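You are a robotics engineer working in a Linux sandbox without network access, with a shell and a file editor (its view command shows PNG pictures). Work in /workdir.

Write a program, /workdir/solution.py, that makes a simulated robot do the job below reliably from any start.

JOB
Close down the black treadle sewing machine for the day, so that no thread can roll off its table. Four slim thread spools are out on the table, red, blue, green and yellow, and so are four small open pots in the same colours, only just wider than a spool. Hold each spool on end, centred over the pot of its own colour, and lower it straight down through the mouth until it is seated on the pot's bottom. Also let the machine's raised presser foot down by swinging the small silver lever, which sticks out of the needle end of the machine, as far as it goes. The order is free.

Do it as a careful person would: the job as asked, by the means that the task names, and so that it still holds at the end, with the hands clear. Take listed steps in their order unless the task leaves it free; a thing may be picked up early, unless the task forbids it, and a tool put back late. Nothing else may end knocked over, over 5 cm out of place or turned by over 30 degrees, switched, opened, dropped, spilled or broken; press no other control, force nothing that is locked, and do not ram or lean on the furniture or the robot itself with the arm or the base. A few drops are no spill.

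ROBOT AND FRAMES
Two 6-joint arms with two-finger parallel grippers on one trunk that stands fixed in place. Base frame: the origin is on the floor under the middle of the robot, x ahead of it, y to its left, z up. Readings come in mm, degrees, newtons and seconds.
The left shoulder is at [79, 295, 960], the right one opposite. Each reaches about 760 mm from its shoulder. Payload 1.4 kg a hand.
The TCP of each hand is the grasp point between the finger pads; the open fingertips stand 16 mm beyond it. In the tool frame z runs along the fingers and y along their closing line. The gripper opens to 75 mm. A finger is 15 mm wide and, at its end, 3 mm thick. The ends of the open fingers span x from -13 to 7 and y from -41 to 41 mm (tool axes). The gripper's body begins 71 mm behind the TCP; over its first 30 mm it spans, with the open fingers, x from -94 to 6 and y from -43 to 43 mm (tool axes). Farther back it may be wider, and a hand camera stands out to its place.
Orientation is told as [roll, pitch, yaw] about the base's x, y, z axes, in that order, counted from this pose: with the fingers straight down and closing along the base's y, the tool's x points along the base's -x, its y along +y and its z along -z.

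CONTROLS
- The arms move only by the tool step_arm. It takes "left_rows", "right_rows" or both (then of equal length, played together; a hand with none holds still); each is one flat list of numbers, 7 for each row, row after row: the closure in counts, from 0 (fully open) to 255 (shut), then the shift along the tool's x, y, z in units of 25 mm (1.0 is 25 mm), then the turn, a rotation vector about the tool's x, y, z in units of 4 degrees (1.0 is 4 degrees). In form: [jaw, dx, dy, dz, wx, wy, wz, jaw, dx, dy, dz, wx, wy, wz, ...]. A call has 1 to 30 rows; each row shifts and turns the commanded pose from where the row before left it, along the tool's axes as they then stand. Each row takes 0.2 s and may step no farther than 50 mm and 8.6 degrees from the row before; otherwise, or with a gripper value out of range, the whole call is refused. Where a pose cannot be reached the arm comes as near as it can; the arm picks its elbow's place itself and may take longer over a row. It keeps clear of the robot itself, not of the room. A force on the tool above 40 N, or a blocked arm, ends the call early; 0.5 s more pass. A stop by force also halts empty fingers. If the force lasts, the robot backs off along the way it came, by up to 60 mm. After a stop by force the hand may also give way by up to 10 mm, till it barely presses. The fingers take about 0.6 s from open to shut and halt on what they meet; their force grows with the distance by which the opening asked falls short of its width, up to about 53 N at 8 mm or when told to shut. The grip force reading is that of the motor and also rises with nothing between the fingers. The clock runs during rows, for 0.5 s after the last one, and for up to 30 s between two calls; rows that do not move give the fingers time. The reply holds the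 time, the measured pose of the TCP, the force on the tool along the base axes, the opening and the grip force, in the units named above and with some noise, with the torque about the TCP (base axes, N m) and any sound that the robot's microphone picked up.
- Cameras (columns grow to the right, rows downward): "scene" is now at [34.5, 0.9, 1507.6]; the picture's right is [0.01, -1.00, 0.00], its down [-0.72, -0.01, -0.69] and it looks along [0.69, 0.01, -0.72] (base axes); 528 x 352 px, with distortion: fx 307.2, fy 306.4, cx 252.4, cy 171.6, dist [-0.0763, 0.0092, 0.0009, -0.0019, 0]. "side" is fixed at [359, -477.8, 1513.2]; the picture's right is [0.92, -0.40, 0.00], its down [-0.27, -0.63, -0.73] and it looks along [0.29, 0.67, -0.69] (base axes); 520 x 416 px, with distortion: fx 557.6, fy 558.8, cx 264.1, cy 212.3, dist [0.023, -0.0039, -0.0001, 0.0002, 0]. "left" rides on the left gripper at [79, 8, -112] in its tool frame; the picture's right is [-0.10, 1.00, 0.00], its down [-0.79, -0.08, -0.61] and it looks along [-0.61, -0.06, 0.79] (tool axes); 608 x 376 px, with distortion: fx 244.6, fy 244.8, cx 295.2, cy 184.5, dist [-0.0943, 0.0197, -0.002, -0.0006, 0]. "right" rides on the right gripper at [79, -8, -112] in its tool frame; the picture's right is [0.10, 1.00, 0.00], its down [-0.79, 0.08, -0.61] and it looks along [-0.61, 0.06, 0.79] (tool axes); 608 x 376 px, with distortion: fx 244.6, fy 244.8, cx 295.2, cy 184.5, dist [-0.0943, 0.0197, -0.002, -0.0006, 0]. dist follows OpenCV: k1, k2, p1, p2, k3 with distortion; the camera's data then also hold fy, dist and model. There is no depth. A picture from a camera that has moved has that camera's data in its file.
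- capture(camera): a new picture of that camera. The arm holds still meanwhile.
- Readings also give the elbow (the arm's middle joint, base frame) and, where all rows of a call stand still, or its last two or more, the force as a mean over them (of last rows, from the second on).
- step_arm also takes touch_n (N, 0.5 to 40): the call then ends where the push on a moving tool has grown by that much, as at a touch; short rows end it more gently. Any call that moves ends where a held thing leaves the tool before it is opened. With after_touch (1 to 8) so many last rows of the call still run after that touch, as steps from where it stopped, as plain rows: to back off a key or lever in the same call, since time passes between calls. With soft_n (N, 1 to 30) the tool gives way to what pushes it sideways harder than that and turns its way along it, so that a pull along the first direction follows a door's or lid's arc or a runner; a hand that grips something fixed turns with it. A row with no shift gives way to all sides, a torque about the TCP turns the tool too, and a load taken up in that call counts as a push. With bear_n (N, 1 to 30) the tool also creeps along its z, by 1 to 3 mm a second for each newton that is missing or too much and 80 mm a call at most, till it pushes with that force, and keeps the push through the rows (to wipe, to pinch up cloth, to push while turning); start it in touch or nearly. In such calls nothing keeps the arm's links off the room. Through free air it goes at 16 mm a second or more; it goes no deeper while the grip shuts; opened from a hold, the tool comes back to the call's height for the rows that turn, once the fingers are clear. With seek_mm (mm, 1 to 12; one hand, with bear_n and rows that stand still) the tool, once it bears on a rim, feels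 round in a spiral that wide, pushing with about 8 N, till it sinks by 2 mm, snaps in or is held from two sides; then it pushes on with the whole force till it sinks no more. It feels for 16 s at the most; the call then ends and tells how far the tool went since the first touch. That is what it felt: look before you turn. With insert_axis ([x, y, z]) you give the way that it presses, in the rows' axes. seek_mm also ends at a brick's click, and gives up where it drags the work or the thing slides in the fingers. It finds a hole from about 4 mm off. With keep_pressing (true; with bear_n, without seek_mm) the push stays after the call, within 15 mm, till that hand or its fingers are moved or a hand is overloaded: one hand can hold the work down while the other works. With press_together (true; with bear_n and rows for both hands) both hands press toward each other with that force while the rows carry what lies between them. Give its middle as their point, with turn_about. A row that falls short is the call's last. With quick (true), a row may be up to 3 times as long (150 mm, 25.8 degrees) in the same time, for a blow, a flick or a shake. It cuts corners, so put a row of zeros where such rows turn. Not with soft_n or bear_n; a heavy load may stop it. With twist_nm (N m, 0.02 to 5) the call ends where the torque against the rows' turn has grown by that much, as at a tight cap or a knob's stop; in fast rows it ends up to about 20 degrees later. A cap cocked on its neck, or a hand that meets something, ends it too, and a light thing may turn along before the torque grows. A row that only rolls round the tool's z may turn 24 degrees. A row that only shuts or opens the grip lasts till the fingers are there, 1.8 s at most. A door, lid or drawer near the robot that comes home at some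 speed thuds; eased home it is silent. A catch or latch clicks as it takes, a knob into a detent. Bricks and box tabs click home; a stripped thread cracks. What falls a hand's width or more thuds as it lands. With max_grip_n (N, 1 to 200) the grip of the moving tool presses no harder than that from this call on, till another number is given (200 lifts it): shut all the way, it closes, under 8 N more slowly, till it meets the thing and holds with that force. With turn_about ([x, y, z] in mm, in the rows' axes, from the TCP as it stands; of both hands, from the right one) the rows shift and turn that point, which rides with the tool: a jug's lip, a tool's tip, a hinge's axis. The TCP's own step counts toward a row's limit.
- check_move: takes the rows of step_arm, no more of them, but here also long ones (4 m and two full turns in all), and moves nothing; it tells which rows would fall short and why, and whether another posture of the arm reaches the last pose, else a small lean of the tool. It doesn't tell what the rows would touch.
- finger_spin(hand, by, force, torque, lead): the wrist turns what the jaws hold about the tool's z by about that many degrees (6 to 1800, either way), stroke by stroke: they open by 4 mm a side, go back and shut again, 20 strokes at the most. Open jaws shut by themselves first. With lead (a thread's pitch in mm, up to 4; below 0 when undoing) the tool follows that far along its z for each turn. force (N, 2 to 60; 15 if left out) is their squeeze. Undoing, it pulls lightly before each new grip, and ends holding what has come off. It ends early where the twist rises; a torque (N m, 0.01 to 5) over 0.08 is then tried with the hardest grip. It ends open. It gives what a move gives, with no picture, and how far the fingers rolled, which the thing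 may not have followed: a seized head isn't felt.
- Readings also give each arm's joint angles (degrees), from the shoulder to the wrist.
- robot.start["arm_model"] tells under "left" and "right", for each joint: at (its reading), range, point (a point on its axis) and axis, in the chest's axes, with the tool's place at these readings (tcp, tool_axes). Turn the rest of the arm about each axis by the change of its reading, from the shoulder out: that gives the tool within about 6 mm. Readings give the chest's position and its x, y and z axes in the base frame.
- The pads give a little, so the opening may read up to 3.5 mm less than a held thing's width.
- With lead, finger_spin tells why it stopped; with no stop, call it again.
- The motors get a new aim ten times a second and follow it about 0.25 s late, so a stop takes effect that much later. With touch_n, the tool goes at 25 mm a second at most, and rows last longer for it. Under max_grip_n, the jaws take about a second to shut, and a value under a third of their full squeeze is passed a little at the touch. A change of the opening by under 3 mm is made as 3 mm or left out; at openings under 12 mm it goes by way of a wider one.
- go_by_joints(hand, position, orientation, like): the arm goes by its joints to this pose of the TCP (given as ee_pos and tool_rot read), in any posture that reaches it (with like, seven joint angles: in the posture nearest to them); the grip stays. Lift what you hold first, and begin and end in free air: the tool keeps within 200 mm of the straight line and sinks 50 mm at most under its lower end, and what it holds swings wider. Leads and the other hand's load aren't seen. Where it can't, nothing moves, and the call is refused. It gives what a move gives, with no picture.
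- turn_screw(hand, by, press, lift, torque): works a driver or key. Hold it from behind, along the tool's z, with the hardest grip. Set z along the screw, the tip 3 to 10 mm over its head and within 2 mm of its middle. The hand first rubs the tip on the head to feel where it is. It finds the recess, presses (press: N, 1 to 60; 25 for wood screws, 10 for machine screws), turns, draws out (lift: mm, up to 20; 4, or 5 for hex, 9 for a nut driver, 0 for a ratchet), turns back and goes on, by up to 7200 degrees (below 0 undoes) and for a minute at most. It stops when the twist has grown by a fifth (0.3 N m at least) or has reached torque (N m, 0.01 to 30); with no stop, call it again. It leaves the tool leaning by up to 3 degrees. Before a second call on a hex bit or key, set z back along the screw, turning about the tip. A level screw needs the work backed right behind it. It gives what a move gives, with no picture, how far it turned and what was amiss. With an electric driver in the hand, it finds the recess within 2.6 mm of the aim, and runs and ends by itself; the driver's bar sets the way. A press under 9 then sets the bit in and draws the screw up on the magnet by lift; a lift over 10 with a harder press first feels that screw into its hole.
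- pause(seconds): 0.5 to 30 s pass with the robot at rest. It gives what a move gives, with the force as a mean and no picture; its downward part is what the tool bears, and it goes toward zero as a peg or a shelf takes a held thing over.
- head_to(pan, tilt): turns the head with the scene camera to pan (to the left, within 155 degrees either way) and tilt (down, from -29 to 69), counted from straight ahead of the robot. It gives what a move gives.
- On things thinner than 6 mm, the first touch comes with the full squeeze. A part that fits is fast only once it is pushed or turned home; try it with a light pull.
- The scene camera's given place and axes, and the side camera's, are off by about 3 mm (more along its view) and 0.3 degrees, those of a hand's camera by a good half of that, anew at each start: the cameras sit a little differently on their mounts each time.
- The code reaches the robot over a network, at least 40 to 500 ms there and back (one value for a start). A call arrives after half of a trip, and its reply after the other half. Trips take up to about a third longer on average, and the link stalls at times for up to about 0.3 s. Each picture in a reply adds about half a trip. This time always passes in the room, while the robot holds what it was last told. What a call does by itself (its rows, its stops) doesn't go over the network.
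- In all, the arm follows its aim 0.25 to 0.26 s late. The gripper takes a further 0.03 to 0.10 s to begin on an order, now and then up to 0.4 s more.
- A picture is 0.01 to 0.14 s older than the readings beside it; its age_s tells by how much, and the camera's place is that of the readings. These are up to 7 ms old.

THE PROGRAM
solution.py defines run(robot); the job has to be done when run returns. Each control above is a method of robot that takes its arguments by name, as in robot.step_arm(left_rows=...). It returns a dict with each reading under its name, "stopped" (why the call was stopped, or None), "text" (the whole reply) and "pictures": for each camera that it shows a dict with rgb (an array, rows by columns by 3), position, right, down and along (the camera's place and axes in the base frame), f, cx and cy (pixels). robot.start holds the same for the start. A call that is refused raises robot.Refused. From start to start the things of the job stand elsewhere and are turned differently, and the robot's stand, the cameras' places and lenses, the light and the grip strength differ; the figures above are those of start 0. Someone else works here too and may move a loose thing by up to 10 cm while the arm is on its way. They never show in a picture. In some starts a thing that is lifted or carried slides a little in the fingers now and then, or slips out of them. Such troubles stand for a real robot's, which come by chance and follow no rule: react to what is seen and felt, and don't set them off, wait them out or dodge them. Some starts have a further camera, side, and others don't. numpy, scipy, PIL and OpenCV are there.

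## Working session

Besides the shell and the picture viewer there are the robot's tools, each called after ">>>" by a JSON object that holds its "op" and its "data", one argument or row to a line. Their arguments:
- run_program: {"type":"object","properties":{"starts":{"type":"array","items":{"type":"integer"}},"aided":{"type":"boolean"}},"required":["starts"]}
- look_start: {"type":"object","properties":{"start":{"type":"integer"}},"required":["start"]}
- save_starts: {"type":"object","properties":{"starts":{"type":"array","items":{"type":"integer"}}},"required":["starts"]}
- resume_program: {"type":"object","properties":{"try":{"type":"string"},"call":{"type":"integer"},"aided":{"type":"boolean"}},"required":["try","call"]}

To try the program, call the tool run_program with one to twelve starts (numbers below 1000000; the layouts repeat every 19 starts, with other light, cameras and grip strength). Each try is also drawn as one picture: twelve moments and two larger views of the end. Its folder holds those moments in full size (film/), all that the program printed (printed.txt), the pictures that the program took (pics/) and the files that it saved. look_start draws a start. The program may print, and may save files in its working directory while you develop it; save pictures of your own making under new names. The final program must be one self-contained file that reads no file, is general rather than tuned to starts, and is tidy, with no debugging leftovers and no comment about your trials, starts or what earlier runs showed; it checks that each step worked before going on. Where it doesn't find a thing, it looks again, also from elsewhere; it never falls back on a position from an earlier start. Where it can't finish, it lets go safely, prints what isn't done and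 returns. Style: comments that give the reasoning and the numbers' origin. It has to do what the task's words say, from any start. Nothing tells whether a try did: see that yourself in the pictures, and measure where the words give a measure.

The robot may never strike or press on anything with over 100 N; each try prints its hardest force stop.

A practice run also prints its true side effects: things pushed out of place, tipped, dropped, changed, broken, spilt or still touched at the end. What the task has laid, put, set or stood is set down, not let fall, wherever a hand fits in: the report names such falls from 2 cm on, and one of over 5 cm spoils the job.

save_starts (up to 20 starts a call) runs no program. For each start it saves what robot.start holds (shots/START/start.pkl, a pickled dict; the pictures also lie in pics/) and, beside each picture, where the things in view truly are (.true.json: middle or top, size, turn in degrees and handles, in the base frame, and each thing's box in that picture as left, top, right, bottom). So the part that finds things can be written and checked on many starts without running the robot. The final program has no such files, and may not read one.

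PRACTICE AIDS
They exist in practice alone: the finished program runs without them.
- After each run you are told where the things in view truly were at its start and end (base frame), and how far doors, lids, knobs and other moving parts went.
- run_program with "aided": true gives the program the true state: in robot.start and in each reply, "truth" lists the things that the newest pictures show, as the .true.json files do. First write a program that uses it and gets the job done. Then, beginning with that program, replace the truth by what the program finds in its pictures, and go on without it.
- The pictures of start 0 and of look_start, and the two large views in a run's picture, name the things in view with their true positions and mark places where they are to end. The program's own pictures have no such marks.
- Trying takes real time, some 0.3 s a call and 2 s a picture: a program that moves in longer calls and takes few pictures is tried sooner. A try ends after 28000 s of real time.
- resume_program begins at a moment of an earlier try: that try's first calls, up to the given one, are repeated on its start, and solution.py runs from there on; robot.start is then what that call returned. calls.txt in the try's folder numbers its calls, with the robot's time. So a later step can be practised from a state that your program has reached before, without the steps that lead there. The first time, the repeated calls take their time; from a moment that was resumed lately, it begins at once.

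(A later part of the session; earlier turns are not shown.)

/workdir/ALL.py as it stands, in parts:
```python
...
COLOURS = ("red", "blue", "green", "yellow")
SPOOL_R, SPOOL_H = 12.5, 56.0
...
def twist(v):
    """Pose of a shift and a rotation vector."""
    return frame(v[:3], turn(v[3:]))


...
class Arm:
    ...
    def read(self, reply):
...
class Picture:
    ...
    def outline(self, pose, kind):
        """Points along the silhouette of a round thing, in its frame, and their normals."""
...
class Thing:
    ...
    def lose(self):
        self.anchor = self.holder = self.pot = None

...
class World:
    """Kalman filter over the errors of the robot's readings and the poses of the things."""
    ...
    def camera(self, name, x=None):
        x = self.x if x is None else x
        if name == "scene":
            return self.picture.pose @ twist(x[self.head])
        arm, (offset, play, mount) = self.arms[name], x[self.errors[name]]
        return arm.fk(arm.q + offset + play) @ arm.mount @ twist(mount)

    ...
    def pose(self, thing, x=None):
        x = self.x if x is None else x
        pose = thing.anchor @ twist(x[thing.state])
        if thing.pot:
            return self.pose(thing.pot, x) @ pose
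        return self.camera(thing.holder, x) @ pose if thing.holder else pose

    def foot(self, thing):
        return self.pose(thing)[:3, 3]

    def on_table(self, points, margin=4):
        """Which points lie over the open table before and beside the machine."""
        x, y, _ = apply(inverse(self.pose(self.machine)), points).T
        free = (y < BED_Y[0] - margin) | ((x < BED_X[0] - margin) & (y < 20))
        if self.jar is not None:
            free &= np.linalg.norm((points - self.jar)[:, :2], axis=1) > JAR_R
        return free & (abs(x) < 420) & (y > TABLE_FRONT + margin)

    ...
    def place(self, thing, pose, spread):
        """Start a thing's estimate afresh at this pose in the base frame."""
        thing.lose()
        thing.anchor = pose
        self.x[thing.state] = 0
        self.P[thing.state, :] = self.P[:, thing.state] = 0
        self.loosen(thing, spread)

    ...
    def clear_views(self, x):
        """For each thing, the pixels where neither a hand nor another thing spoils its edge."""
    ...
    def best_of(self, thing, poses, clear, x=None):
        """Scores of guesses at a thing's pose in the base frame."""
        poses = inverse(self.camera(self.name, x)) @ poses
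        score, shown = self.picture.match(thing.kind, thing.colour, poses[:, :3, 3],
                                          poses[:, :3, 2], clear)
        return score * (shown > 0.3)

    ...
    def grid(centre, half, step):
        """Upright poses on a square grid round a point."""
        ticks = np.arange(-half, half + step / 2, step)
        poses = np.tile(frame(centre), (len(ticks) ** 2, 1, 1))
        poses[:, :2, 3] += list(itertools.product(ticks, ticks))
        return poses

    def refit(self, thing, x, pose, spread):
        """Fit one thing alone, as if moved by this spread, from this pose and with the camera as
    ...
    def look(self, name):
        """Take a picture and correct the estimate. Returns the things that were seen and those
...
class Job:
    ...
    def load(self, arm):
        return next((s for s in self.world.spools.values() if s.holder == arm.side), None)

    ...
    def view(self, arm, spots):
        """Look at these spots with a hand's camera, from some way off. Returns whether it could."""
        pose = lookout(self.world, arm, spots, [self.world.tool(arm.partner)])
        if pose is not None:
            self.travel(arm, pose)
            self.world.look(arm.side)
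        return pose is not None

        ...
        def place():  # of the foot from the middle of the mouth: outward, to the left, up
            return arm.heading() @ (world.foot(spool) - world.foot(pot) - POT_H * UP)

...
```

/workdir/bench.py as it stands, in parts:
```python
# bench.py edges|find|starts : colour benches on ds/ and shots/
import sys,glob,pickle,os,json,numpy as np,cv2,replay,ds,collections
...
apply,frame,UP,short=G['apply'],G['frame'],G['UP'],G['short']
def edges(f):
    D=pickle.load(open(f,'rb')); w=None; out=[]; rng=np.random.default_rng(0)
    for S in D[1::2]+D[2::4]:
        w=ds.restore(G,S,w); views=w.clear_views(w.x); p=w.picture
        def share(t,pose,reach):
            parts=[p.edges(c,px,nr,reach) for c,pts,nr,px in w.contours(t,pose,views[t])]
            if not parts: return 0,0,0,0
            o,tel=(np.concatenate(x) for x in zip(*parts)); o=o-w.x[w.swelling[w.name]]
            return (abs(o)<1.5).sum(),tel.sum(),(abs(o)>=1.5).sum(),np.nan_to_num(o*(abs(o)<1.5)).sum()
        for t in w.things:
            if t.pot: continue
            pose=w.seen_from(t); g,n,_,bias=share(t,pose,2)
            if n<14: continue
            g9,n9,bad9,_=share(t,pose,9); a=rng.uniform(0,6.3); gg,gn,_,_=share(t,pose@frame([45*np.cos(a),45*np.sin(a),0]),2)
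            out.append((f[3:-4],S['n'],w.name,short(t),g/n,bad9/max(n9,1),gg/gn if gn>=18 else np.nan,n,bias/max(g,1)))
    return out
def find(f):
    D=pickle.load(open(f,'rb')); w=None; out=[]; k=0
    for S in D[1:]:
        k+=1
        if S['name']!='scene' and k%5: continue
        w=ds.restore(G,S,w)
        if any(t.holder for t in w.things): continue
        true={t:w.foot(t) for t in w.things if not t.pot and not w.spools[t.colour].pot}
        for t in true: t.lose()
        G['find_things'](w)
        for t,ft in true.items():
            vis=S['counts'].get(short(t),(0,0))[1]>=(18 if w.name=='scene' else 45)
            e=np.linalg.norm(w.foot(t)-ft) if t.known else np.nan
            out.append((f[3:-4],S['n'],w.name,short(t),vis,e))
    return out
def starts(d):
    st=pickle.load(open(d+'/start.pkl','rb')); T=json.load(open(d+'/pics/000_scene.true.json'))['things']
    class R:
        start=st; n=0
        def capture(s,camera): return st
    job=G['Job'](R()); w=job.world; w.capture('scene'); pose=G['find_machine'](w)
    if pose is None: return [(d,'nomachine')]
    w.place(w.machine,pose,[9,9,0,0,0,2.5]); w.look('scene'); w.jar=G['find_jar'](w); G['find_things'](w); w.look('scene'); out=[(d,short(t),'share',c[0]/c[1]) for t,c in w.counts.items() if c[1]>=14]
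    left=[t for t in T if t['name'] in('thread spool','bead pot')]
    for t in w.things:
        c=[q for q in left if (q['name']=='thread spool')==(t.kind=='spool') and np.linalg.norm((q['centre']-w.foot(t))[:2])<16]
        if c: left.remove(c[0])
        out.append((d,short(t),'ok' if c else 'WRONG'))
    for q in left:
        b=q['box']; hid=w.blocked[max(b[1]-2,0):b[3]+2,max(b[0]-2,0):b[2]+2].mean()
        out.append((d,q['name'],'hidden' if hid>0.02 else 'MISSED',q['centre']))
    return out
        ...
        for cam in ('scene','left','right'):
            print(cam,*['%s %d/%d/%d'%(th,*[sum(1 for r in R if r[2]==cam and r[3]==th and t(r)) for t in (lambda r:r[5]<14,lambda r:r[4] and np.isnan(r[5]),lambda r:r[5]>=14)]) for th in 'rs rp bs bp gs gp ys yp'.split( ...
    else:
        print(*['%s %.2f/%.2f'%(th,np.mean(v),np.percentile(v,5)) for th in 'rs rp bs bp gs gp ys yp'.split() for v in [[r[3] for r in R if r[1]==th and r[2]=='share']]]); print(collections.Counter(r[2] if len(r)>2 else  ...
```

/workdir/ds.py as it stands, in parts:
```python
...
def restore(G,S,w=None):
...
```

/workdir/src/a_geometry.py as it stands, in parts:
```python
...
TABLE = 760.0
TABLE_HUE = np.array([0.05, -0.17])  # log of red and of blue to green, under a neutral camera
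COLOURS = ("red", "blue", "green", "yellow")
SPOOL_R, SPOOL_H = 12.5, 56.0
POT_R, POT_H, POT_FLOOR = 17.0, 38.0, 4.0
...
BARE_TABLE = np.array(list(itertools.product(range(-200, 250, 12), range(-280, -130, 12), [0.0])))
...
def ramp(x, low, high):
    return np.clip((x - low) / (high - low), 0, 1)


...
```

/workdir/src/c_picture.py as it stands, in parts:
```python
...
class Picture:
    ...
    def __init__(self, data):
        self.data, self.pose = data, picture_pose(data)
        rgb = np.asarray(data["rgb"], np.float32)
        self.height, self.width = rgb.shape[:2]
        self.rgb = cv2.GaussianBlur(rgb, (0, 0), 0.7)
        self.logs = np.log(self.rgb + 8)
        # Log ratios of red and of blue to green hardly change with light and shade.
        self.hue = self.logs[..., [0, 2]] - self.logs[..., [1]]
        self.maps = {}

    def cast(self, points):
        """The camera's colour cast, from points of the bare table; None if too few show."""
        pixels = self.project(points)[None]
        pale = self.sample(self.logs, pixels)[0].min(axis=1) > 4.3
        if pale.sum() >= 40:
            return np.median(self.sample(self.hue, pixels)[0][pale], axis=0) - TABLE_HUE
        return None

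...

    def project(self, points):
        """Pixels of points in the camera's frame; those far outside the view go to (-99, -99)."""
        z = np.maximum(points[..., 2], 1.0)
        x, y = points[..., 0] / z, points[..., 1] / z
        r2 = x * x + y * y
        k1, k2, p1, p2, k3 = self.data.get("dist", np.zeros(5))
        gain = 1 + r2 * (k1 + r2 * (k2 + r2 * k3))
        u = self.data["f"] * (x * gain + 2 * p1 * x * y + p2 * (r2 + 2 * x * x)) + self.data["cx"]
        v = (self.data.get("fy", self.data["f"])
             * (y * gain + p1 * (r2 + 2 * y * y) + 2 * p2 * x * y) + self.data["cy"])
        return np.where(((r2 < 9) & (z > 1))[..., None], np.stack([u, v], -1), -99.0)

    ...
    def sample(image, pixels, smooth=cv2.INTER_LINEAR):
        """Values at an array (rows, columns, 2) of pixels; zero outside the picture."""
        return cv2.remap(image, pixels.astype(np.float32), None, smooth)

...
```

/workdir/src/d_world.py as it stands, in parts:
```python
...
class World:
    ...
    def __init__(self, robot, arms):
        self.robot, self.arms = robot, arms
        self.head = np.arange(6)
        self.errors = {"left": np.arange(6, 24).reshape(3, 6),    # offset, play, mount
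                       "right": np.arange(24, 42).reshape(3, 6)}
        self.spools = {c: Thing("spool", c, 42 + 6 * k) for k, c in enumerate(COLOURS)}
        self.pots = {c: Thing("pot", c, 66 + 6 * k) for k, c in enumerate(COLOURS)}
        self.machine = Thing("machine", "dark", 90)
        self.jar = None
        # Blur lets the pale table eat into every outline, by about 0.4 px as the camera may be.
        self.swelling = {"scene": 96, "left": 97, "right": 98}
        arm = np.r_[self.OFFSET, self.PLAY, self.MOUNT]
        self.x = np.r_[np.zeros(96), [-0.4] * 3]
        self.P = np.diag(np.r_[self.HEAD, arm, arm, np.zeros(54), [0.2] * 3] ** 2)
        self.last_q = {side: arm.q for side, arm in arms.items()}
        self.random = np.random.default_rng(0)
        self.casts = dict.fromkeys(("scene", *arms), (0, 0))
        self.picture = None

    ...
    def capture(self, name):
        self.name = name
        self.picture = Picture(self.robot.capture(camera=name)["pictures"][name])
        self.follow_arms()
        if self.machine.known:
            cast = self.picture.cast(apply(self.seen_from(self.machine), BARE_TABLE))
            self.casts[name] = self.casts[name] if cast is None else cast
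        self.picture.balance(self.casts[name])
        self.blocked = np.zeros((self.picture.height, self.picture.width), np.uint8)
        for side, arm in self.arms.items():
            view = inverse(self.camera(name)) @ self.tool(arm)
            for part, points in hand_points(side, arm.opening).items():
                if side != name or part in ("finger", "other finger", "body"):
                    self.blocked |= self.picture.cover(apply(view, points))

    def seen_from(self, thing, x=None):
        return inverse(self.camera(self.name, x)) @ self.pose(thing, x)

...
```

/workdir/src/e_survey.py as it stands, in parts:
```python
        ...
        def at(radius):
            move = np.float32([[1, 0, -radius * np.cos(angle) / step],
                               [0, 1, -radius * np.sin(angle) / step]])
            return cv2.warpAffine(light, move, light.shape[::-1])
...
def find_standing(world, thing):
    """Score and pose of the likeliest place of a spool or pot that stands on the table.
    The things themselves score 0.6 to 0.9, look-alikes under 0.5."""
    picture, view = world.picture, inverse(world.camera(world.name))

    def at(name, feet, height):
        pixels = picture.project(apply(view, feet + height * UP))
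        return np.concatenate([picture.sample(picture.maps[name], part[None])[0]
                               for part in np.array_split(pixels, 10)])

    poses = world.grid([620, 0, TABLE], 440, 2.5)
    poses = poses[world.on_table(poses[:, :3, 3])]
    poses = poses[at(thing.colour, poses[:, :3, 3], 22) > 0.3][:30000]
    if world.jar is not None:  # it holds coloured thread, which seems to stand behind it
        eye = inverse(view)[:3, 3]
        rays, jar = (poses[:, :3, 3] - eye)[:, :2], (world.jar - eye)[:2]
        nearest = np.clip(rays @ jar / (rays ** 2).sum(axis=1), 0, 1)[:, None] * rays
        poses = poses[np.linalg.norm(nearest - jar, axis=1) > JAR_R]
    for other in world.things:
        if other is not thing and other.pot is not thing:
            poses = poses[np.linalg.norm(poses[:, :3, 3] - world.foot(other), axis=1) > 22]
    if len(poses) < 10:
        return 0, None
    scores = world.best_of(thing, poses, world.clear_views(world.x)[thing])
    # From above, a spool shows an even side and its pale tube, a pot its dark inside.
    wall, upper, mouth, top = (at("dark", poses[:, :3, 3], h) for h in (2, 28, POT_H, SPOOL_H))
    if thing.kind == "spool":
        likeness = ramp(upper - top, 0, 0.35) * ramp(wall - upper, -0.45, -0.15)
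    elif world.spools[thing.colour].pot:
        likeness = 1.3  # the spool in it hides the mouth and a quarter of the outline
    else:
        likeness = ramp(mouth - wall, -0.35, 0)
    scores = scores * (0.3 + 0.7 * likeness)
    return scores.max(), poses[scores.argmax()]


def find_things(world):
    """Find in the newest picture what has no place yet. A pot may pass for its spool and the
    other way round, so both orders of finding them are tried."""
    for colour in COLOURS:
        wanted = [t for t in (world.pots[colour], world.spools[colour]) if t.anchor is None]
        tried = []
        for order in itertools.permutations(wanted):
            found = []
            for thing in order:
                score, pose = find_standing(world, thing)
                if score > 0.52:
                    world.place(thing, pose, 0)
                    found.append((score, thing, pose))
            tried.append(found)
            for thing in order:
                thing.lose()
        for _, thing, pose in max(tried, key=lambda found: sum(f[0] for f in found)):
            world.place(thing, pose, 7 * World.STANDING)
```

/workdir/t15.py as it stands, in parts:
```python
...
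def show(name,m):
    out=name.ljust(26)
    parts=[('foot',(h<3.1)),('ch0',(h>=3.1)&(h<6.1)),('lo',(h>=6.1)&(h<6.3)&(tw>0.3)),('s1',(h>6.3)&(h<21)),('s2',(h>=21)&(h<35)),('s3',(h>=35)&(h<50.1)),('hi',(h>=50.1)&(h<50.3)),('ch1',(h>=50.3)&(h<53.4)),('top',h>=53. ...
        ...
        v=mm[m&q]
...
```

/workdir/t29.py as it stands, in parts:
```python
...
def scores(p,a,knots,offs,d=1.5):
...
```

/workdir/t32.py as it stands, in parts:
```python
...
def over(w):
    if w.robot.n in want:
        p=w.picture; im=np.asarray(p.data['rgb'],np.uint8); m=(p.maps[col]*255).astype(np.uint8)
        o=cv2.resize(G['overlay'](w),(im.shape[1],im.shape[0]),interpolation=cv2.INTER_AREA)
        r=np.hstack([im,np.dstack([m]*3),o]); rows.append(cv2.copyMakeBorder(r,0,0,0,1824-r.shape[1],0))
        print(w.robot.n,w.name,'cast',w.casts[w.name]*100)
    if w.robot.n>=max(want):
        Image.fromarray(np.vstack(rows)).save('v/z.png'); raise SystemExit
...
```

```bash
cd /workdir && python3 - <<'E'
s=open('src/c_picture.py').read()
a=s.index("    def cast(self"); b=s.index("    def project(")
s=s[:a]+'''    def table(self, points):
        """Logs of the lit table's colour, from points on it; None if too few of them show."""
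        logs = self.sample(self.logs, self.project(points)[None])[0]
        logs = logs[logs.min(axis=1) > 3.5]
        if len(logs) < 40:
            return None
        return np.median(logs[logs.sum(axis=1) >= np.median(logs.sum(axis=1))], axis=0)

    def balance(self, table):
        """The limits lie between the cream table, its shade, the greys and the things' faces."""
        # Only part of the table's hue is the camera's cast; the rest is its own gloss.
        cast = 0.6 * (table[[0, 2]] - table[1] - TABLE_HUE)
        a, b = np.moveaxis(self.hue - np.float32(cast), 2, 0)
        dark = np.float32(table.mean()) - self.logs.mean(axis=2)
        # Where a glossy wall mirrors the table, blue fades to grey and green to olive. Such
        # pixels count in part if they are darker than the table but not as black as the bed.
        faded = 0.7 * ramp(dark, 0.2, 0.45) * ramp(-dark, -1.5, -1.2)
        self.maps = {
            "red": ramp(a, 0.22, 0.4) * ramp(a + b, 0.02, 0.2),
            "blue": np.maximum(ramp(b - a / 2, 0, 0.12) * ramp(b, -0.02, 0.06),
                               faded * ramp(b - a / 2, -0.2, -0.11) * ramp(a, -0.1, -0.04)),
            "green": np.maximum(ramp(-a, 0.03, 0.14) * ramp(-b, -0.1, 0),
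                                faded * ramp(-a - b, 0.15, 0.24) * ramp(-a, -0.1, -0.03)),
            "yellow": ramp(-b, 0.3, 0.46) * ramp(-a, -0.42, -0.3) * ramp(a, -0.1, 0),
            "dark": dark,
        }

'''+s[b:]
open('src/c_picture.py','w').write(s)
s=open('src/d_world.py').read()
s=s.replace('''self.casts = dict.fromkeys(("scene", *arms), (0, 0))''','''self.tables = dict.fromkeys(("scene", *arms), TABLE_LOGS)  # as each camera saw it last''')
s=s.replace('''            cast = self.picture.cast(apply(self.seen_from(self.machine), BARE_TABLE))
            self.casts[name] = self.casts[name] if cast is None else cast
        self.picture.balance(self.casts[name])
''','''            table = self.picture.table(apply(self.seen_from(self.machine), BARE_TABLE))
            self.tables[name] = self.tables[name] if table is None else table
        self.picture.balance(self.tables[name])
''')
open('src/d_world.py','w').write(s)
s=open('src/a_geometry.py').read()
s=s.replace('''TABLE_HUE = np.array([0.05, -0.17])  # log of red and of blue to green, under a neutral camera
''','''TABLE_LOGS = np.array([5.35, 5.3, 5.13])  # logs of its red, green and blue in a neutral camera
''')
open('src/a_geometry.py','w').write(s)
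s=open('src/c_picture.py').read()
s=s.replace("cast = 0.6 * (table[[0, 2]] - table[1] - TABLE_HUE)\n        a, b = np.moveaxis(self.hue - np.float32(cast), 2, 0)","logs = self.logs - np.float32(0.6 * (table - TABLE_LOGS))\n        a, b = logs[..., 0] - logs[..., 1], logs[..., 2] - logs[..., 1]")
s=s.replace('''        # Log ratios of red and of blue to green hardly change with light and shade.
        self.hue = self.logs[..., [0, 2]] - self.logs[..., [1]]
''','')
s=s.replace("        a, b = logs[..., 0]","        # Log ratios of red and of blue to green hardly change with light and shade.\n        a, b = logs[..., 0]")
open('src/c_picture.py','w').write(s)
s=open('src/e_survey.py').read()
s=s.replace("poses = poses[at(thing.colour, poses[:, :3, 3], 22) > 0.3][:30000]","vivid = np.maximum(*(at(thing.colour, poses[:, :3, 3], h) for h in (22, POT_H))) > 0.75\n    poses = poses[vivid][:30000]")
open('src/e_survey.py','w').write(s)
s=open('bench.py').read()
s=s.replace("b=q['box']; hid=w.blocked[max(b[1]-2,0):b[3]+2,max(b[0]-2,0):b[2]+2].mean()","b=q.get('box'); hid=w.blocked[max(b[1]-2,0):b[3]+2,max(b[0]-2,0):b[2]+2].mean() if b else 1")
open('bench.py','w').write(s)
E
sed -i "s/'cast',w.casts\[w.name\]\*100/'table',w.tables[w.name]*100/" t32.py
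time OMP_NUM_THREADS=1 python3 bench.py edges find starts
```

```text
rs | l n 258 mean 0.90 <.6  0.0% <.45  0.0% bad9 0.150 ghost>.3  0.4% b-0.12 | r n 187 mean 0.98 <.6  0.0% <.45  0.0% bad9 0.045 ghost>.3  4.9% b-0.08 
rp | l n 459 mean 0.88 <.6  2.2% <.45  0.2% bad9 0.157 ghost>.3  0.5% b-0.03 | r n 336 mean 0.99 <.6  0.3% <.45  0.0% bad9 0.043 ghost>.3  2.8% b-0.06 
bs | l n 464 mean 0.92 <.6  0.6% <.45  0.2% bad9 0.128 ghost>.3  2.0% b-0.00 | r n 298 mean 0.97 <.6  0.3% <.45  0.0% bad9 0.067 ghost>.3  2.9% b-0.03 
bp | l n 671 mean 0.85 <.6  6.6% <.45  1.8% bad9 0.132 ghost>.3  0.8% b 0.00 | r n 457 mean 0.97 <.6  1.3% <.45  0.0% bad9 0.070 ghost>.3  0.8% b-0.07 
gs | l n 347 mean 0.90 <.6  2.6% <.45  0.6% bad9 0.141 ghost>.3  2.8% b 0.00 | r n 336 mean 0.92 <.6  0.0% <.45  0.0% bad9 0.129 ghost>.3  3.9% b 0.12 
gp | l n 720 mean 0.94 <.6  2.1% <.45  0.8% bad9 0.048 ghost>.3  1.6% b 0.06 | r n 563 mean 0.96 <.6  0.9% <.45  0.4% bad9 0.067 ghost>.3  1.2% b-0.08 
ys | l n 459 mean 0.92 <.6  1.1% <.45  0.2% bad9 0.143 ghost>.3  4.1% b 0.10 | r n 551 mean 0.89 <.6  0.2% <.45  0.0% bad9 0.165 ghost>.3  3.7% b 0.06 
yp | l n 621 mean 0.94 <.6  0.2% <.45  0.0% bad9 0.105 ghost>.3  6.2% b 0.11 | r n 621 mean 0.89 <.6  0.2% <.45  0.0% bad9 0.160 ghost>.3  5.5% b 0.18 
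scene rs 0/0/0 rp 0/0/0 bs 35/0/0 bp 22/0/0 gs 0/0/0 gp 0/0/0 ys 20/0/0 yp 20/0/0 (ok/missed/wrong)
left rs 23/1/0 rp 21/1/0 bs 44/1/0 bp 41/2/2 gs 29/2/1 gp 39/1/1 ys 37/1/4 yp 47/0/2 (ok/missed/wrong)
right rs 7/0/1 rp 3/2/1 bs 21/0/2 bp 16/0/5 gs 25/0/0 gp 21/0/0 ys 33/11/0 yp 36/0/3 (ok/missed/wrong)
rs 0.98/0.93 rp 0.99/0.96 bs 0.98/0.93 bp 0.99/0.94 gs 0.97/0.87 gp 0.97/0.83 ys 0.96/0.89 yp 0.78/0.52
Counter({'share': 411, 'ok': 366, 'hidden': 81, 'MISSED': 9, 'WRONG': 3, 'nomachine': 2})
[('shots/12', 'nomachine'), ('shots/18', 'thread spool', 'MISSED', [647.0, -29.0, 788.0]), ('shots/2', 'ys', 'WRONG'), ('shots/2', 'thread spool', 'MISSED', [665.0, -61.0, 788.0]), ('shots/200', 'thread spool', 'MISSED', [574.0, -121.0, 788.0]), ('shots/200', 'bead pot', 'MISSED', [489.0, -83.0, 779.0]), ('shots/209', 'bead pot', 'MISSED', [569.0, 5.0, 779.0]), ('shots/221', 'bp', 'WRONG'), ('shots/221', 'bead pot', 'MISSED', [476.0, 15.0, 779.0]), ('shots/224', 'rs', 'WRONG'), ('shots/224', 'thread spool', 'MISSED', [556.0, 45.0, 788.0]), ('shots/233', 'thread spool', 'MISSED', [667.0, -33.0, 788.0]), ('shots/235', 'nomachine'), ('shots/238', 'thread spool', 'MISSED', [574.0, -121.0, 788.0])]
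real	2m44.881s
user	4m59.932s
sys	0m6.553s
```

```bash
cd /workdir && cat > t37.py <<'E'
import sys,pickle,numpy as np,cv2,bench
from PIL import Image
G=bench.G; tiles=[]
for d in sys.argv[1].split(','):
    st=pickle.load(open(f'shots/{d}/start.pkl','rb'))
    class R:
        start=st; n=0
        def capture(s,camera): return st
    job=G['Job'](R()); w=job.world; w.capture('scene'); pose=G['find_machine'](w)
    if pose is not None:
        w.place(w.machine,pose,[9,9,0,0,0,2.5]); w.look('scene'); w.jar=G['find_jar'](w); G['find_things'](w); w.look('scene')
    im=G['overlay'](w)[100:500,200:700].copy(); cv2.putText(im,d,(5,20),0,0.7,(255,255,0),2); tiles.append(im)
while len(tiles)%4: tiles.append(tiles[0]*0)
Image.fromarray(np.vstack([np.hstack(tiles[i:i+4]) for i in range(0,len(tiles),4)])).save('v/z.png')
E
OMP_NUM_THREADS=1 python3 t37.py 12,235,2,221,224,209,18,233
```

```text
(no output)
```

View /workdir/v/z.png

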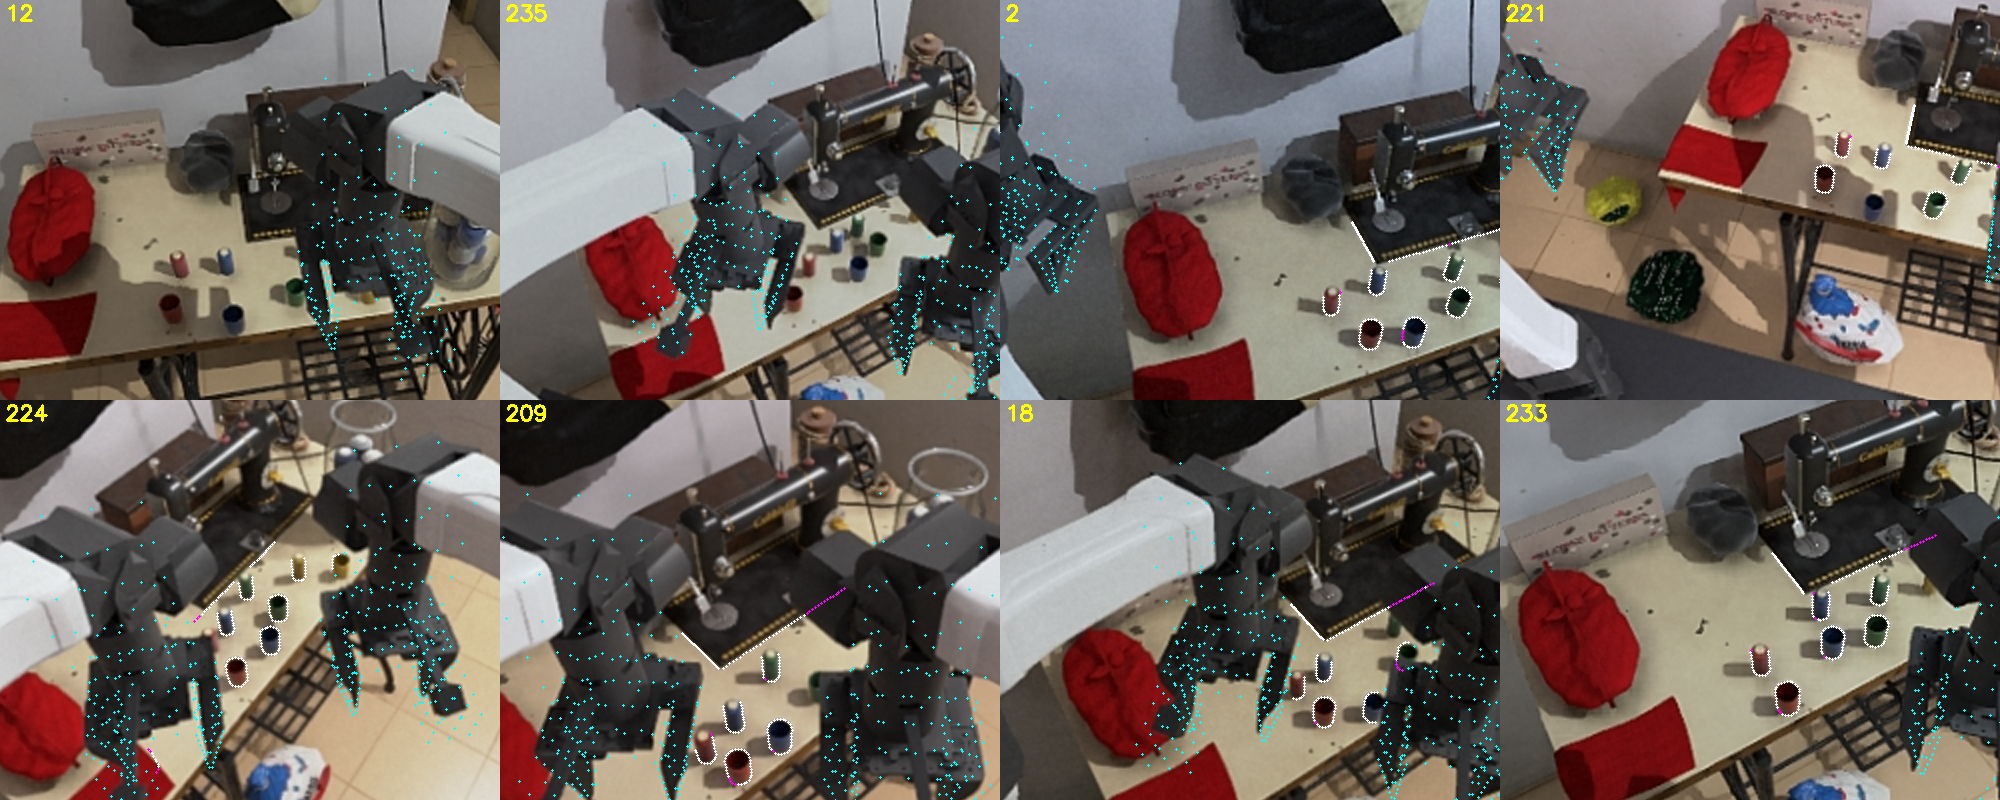

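```bash
cd /workdir && cat > t38.py <<'E'
import sys,pickle,json,glob,numpy as np,cv2,bench,ds
from PIL import Image
G=bench.G; tiles=[]; apply=G['apply']
def tile(w,label,pts):
    im=G['overlay'](w); px=[(w.picture.project(apply(G['inverse'](w.camera(w.name)),p+25*G['UP']))*2).astype(int) for p in pts]
    for q,c in zip(px,((0,255,0),(255,0,0))): cv2.circle(im,tuple(q.tolist()),5,c,2)
    c=np.mean(px,0).astype(int).clip(0,[1200,750]); im=cv2.copyMakeBorder(im,300,300,300,300,0)[c[1]+150:c[1]+450,c[0]+100:c[0]+500].copy(); cv2.putText(im,label,(5,20),0,0.6,(255,255,0),2); tiles.append(im)
for d,th,p in (('221','bp',[476,15,760]),('2','ys',[665,-61,760])):
    st=pickle.load(open(f'shots/{d}/start.pkl','rb'))
    class R:
        start=st; n=0
        def capture(s,camera): return st
    job=G['Job'](R()); w=job.world; w.capture('scene'); pose=G['find_machine'](w)
    w.place(w.machine,pose,[9,9,0,0,0,2.5]); w.look('scene'); w.jar=G['find_jar'](w); G['find_things'](w); w.look('scene')
    t=[t for t in w.things if G['short'](t)==th]
    print(d,apply(G['inverse'](w.pose(w.machine)),np.array(p,float)),[w.foot(x) for x in t])
    tile(w,d+th,[np.array(p,float)]+[w.foot(x) for x in t])
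R=pickle.load(open('bench_find.pkl','rb')); bad=[r for r in R if r[5]>=14]+[r for r in R if r[4] and np.isnan(r[5])][::2]
for r in bad[:28]:
    S=[S for S in pickle.load(open(f'ds/{r[0]}.pkl','rb')) if S['n']==r[1]][0]; w=ds.restore(G,S)
    true={t:w.foot(t) for t in w.things if not t.pot and not w.spools[t.colour].pot}
    for t in true: t.lose()
    G['find_things'](w); t=[t for t in true if G['short'](t)==r[3]][0]
    tile(w,'%s %d %s %s'%(r[0][9:],r[1],r[2][0],r[3]),[true[t]]+([w.foot(t)] if t.known else []))
while len(tiles)%5: tiles.append(tiles[0]*0)
Image.fromarray(np.vstack([np.hstack(tiles[i:i+5]) for i in range(0,len(tiles),5)])).save('v/z.png')
E
OMP_NUM_THREADS=1 python3 t38.py
```

```text
221 [ -65.2 -281.5    0. ] [array([ 555.4, -414. ,  760. ])]
2 [ 174.2 -225.     0. ] [array([649.6, -53.7, 760. ])]
```

View /workdir/v/z.png

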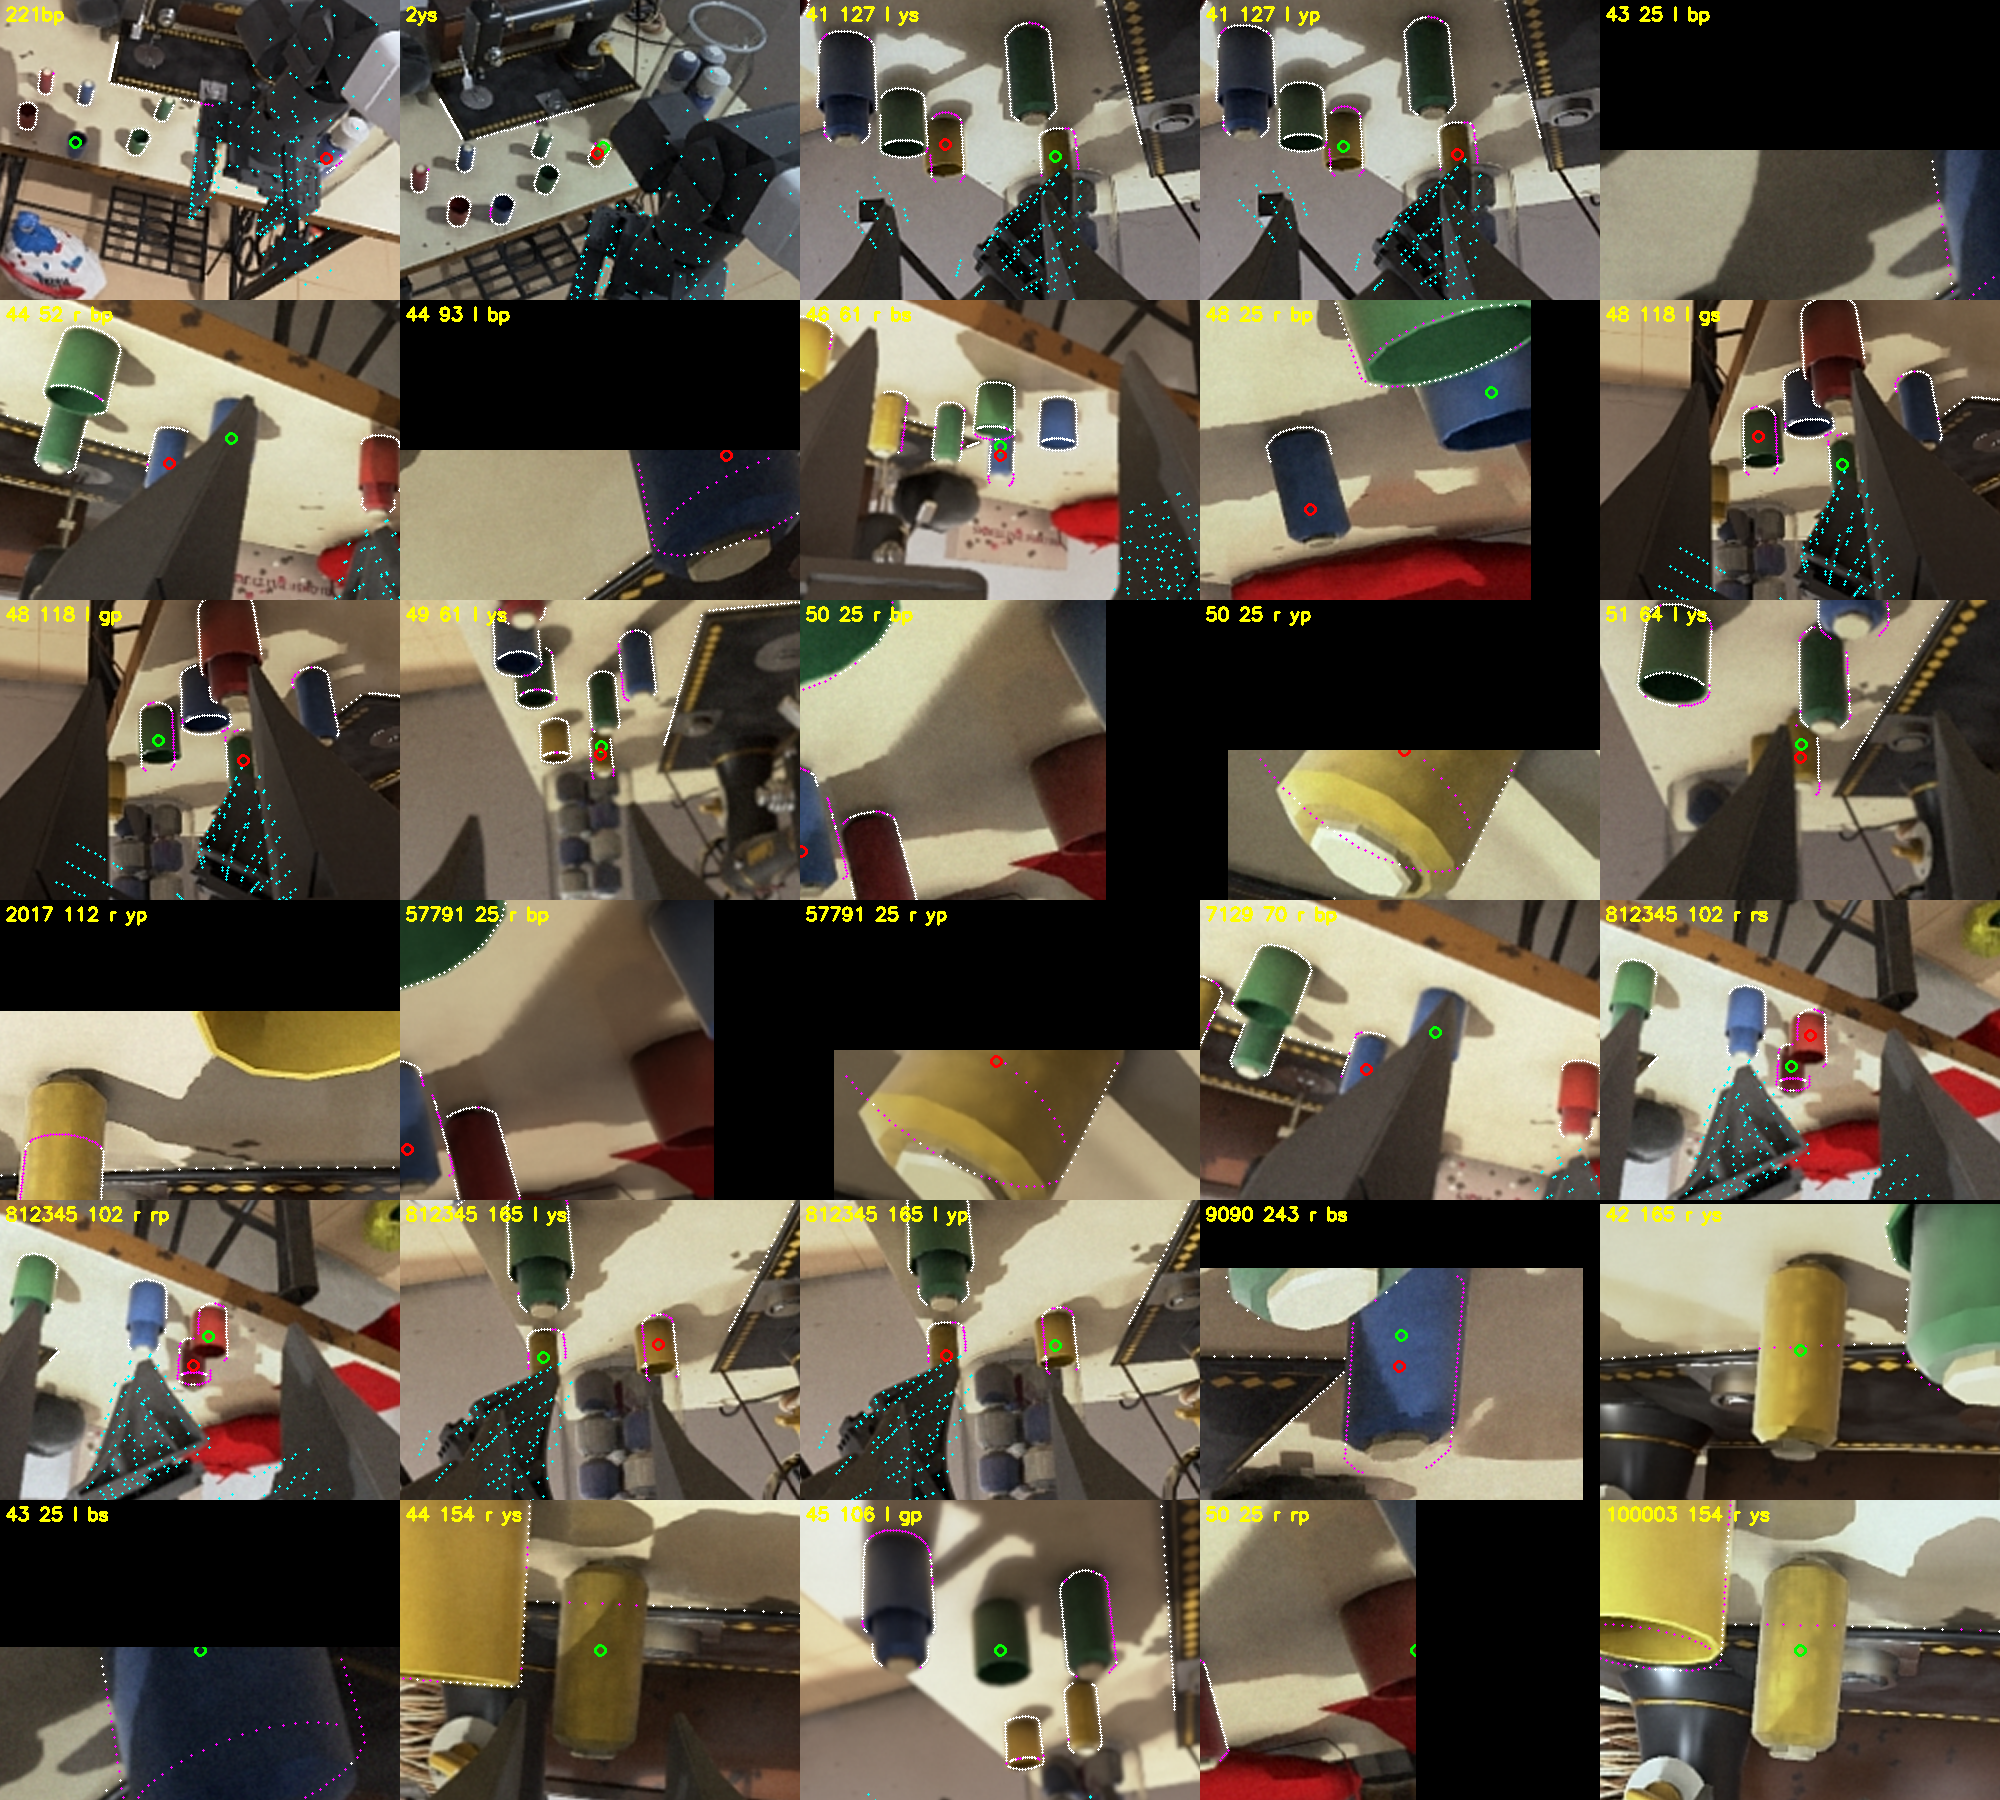

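```bash
cd /workdir && python3 - <<'E'
s=open('src/e_survey.py').read()
a=s.index("    scores = world.best_of(thing, poses, world.clear_views")
s=s[:a]+'''    scores = world.best_of(thing, poses, world.clear_views(world.x)[thing])
    if world.name == "scene" and not world.spools[thing.colour].pot:
        # To the head both are a few pixels wide, but a spool shows an even side and its pale
        # tube, a pot its dark inside.
        wall, upper, mouth, top = (at("dark", poses[:, :3, 3], h) for h in (2, 28, POT_H, SPOOL_H))
        scores *= 0.3 + 0.7 * (ramp(mouth - wall, -0.35, 0) if thing.kind == "pot" else
                               ramp(upper - top, 0, 0.35) * ramp(wall - upper, -0.45, -0.15))
    pose = poses[scores.argmax()]
    world.place(thing, pose, 0)
    good, sought, state = world.refit(thing, world.x, pose, 7 * World.STANDING)
    whole = len(picture.outline(view @ pose, thing.kind)[0])
    thing.lose()
    if good < 0.7 * sought or good <= 0.4 * whole:
        return 0, None
    return scores.max() * good / sought, pose @ twist(state)


def find_things(world):
    """Find in the newest picture what has no place yet. A pot may pass for its spool and the
    other way round, so both orders of finding them are tried."""
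    for colour in COLOURS:
        wanted = [t for t in (world.pots[colour], world.spools[colour]) if t.anchor is None]
        tried = []
        for order in itertools.permutations(wanted):
            found = []
            for thing in order:
                score, pose = find_standing(world, thing)
                if score > 0.42:
                    world.place(thing, pose, 0)
                    found.append((score, thing, pose))
            tried.append(found)
            for thing in order:
                thing.lose()
        for _, thing, pose in max(tried, key=lambda found: sum(f[0] for f in found)):
            world.place(thing, pose, 7 * World.STANDING)
'''
s=s.replace('''    """Score and pose of the likeliest place of a spool or pot that stands on the table.
    The things themselves score 0.6 to 0.9, look-alikes under 0.5."""''','''    """Score and pose of the likeliest place of a spool or pot that stands on the table, by its
    colour and then by its edges. The things themselves score 0.5 to 0.9, look-alikes under 0.4."""''')
open('src/e_survey.py','w').write(s)
E
cat >> bench.py <<'E'
E
python3 - <<'E'
s=open('/workdir/bench.py').read()
s=s.replace("def edges(f):","""_fs=G['find_standing']; SC={}
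def fs(w,t):
    r=_fs(w,t)
    if r[1] is not None: SC[tuple(r[1][:2,3].round(3))]=r[0]
    return r
G['find_standing']=fs
sc=lambda t:round(float(SC.get(tuple(t.anchor[:2,3].round(3)),0)),2) if t.known else 0
def edges(f):""")
s=s.replace("short(t),vis,e))","short(t),vis,e,sc(t)))").replace("'ok' if c else 'WRONG'))","'ok' if c else 'WRONG',sc(t)))")
s=s.replace("'(ok/missed/wrong)')","'(ok/missed/wrong) ok scores',np.percentile([r[6] for r in R if r[2]==cam and r[5]<14],[0,2,10,50])*100,'wrong',[r[6] for r in R if r[2]==cam and r[5]>=14])")
s=s.replace("print(collections.Counter(","print(*['%s %s'%(th,100*np.percentile([r[3] for r in R if r[1]==th and r[2]=='ok'],[0,10,50])) for th in 'rs rp bs bp gs gp ys yp'.split()]); print(collections.Counter(")
open('/workdir/bench.py','w').write(s)
E
time OMP_NUM_THREADS=1 python3 bench.py find starts
```

```text
scene rs 0/0/0 rp 0/0/0 bs 35/0/0 bp 22/0/0 gs 0/0/0 gp 0/0/0 ys 20/0/0 yp 20/0/0 (ok/missed/wrong) ok scores [71.  71.9 74.6 80. ] wrong []
left rs 24/0/0 rp 18/4/0 bs 43/2/0 bp 37/4/0 gs 27/0/0 gp 38/2/1 ys 37/1/0 yp 47/0/0 (ok/missed/wrong) ok scores [44.  48.8 58.  72. ] wrong [0.66]
right rs 8/0/0 rp 6/0/0 bs 21/1/0 bp 14/2/1 gs 26/0/0 gp 20/1/0 ys 38/4/0 yp 28/7/0 (ok/missed/wrong) ok scores [45.  49.4 61.  76. ] wrong [0.75]
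rs 0.98/0.92 rp 0.99/0.96 bs 0.98/0.93 bp 0.99/0.94 gs 0.98/0.87 gp 0.98/0.89 ys 0.97/0.89 yp 0.89/0.80
rs [80.  81.2 86. ] rp [84. 87. 90.] bs [61.  75.6 81. ] bp [57. 69. 79.] gs [64.  73.9 82.5] gp [48. 71. 83.] ys [72. 78. 83.] yp [54. 55. 70.]
Counter({'share': 410, 'ok': 360, 'hidden': 86, 'MISSED': 10, 'nomachine': 2, 'WRONG': 2})
[('shots/12', 'nomachine'), ('shots/18', 'thread spool', 'MISSED', [647.0, -29.0, 788.0]), ('shots/2', 'ys', 'WRONG', 0.81), ('shots/2', 'thread spool', 'MISSED', [665.0, -61.0, 788.0]), ('shots/200', 'thread spool', 'MISSED', [574.0, -121.0, 788.0]), ('shots/200', 'bead pot', 'MISSED', [489.0, -83.0, 779.0]), ('shots/209', 'bead pot', 'MISSED', [569.0, 5.0, 779.0]), ('shots/215', 'yp', 'WRONG', 0.43), ('shots/221', 'bead pot', 'MISSED', [476.0, 15.0, 779.0]), ('shots/224', 'thread spool', 'MISSED', [556.0, 45.0, 788.0]), ('shots/233', 'thread spool', 'MISSED', [667.0, -33.0, 788.0]), ('shots/234', 'bead pot', 'MISSED', [699.0, -75.0, 779.0]), ('shots/235', 'nomachine'), ('shots/238', 'thread spool', 'MISSED', [574.0, -121.0, 788.0])]
real	2m37.636s
user	4m43.015s
sys	0m6.007s
```

```bash
cd /workdir && cat > t39.py <<'E'
import sys,pickle,json,numpy as np,cv2,bench
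from PIL import Image
G=bench.G; tiles=[]; apply=G['apply']
for d,th,p in (('221','bp',[476,15,760]),('234','yp',[699,-75,760]),('215','yp',[690,-100,760]),('200','gp',[489,-83,760]),('238','gs',[574,-121,760]),('2','ys',[665,-61,760])):
    st=pickle.load(open(f'shots/{d}/start.pkl','rb'))
    class R:
        start=st; n=0
        def capture(s,camera): return st
    job=G['Job'](R()); w=job.world; w.capture('scene'); pose=G['find_machine'](w)
    w.place(w.machine,pose,[9,9,0,0,0,2.5]); w.look('scene'); w.jar=G['find_jar'](w); G['find_things'](w); w.look('scene')
    t=[t for t in (*w.spools.values(),*w.pots.values()) if G['short'](t)==th][0]; est=w.foot(t) if t.known else None; t.lose()
    g=w.grid(p,15,2.5); sc=w.best_of(t,g,w.clear_views(w.x)[t]); b=g[sc.argmax()]
    w.place(t,b,0); r=w.refit(t,w.x,b,7*w.STANDING); view=G['inverse'](w.camera('scene'))
    print(d,th,'est',est,'match %.2f'%sc.max(),b[:3,3],'ontable',w.on_table(b[None,:3,3]),r[:2],len(w.picture.outline(view@b,t.kind)[0]),'dark',[round(float(w.picture.sample(w.picture.maps['dark'],w.picture.project(apply(view,b[:3,3]+h*G['UP']))[None,None])[0,0]),2) for h in (2,28,38,56)],'jar',w.jar)
    c=w.picture.project(apply(view,b[:3,3]+20*G['UP'])).astype(int); im=np.asarray(st['pictures']['scene']['rgb'])[c[1]-25:c[1]+25,c[0]-25:c[0]+25]; m=(255*w.picture.maps[t.colour][c[1]-25:c[1]+25,c[0]-25:c[0]+25]).astype(np.uint8)
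    tiles.append(cv2.resize(np.vstack([im,np.dstack([m]*3)]),None,fx=6,fy=6,interpolation=cv2.INTER_NEAREST))
Image.fromarray(np.hstack(tiles)).save('v/z.png')
E
OMP_NUM_THREADS=1 python3 t39.py
```

```text
221 bp est None match 0.61 [473.5  12.5 760. ] ontable [ True] (25, 27) 27 dark [1.09, 2.38, 2.32, 1.48] jar None
234 yp est None match 0.57 [696.5 -65.  760. ] ontable [ True] (15, 28) 28 dark [0.86, 1.33, 1.47, 1.35] jar [ 778. -156.  760.]
215 yp est [767.6 -28.2 760. ] match 0.00 [ 675. -115.  760.] ontable [ True] (0, 9) 27 dark [1.78, 1.82, 1.83, 1.71] jar [ 776. -162.  760.]
200 gp est None match 0.86 [491.5 -88.  760. ] ontable [ True] (28, 29) 29 dark [0.91, 2.15, 1.94, 0.95] jar [ 270. -108.  760.]
238 gs est None match 0.87 [ 566.5 -118.5  760. ] ontable [False] (18, 19) 26 dark [1.0, 0.84, 0.64, -0.04] jar [ 580. -116.  760.]
2 ys est [648.7 -53.4 760. ] match 0.85 [652.5 -53.5 760. ] ontable [ True] (20, 20) 26 dark [0.94, 0.72, 0.39, -0.07] jar [ 760. -154.  760.]
```

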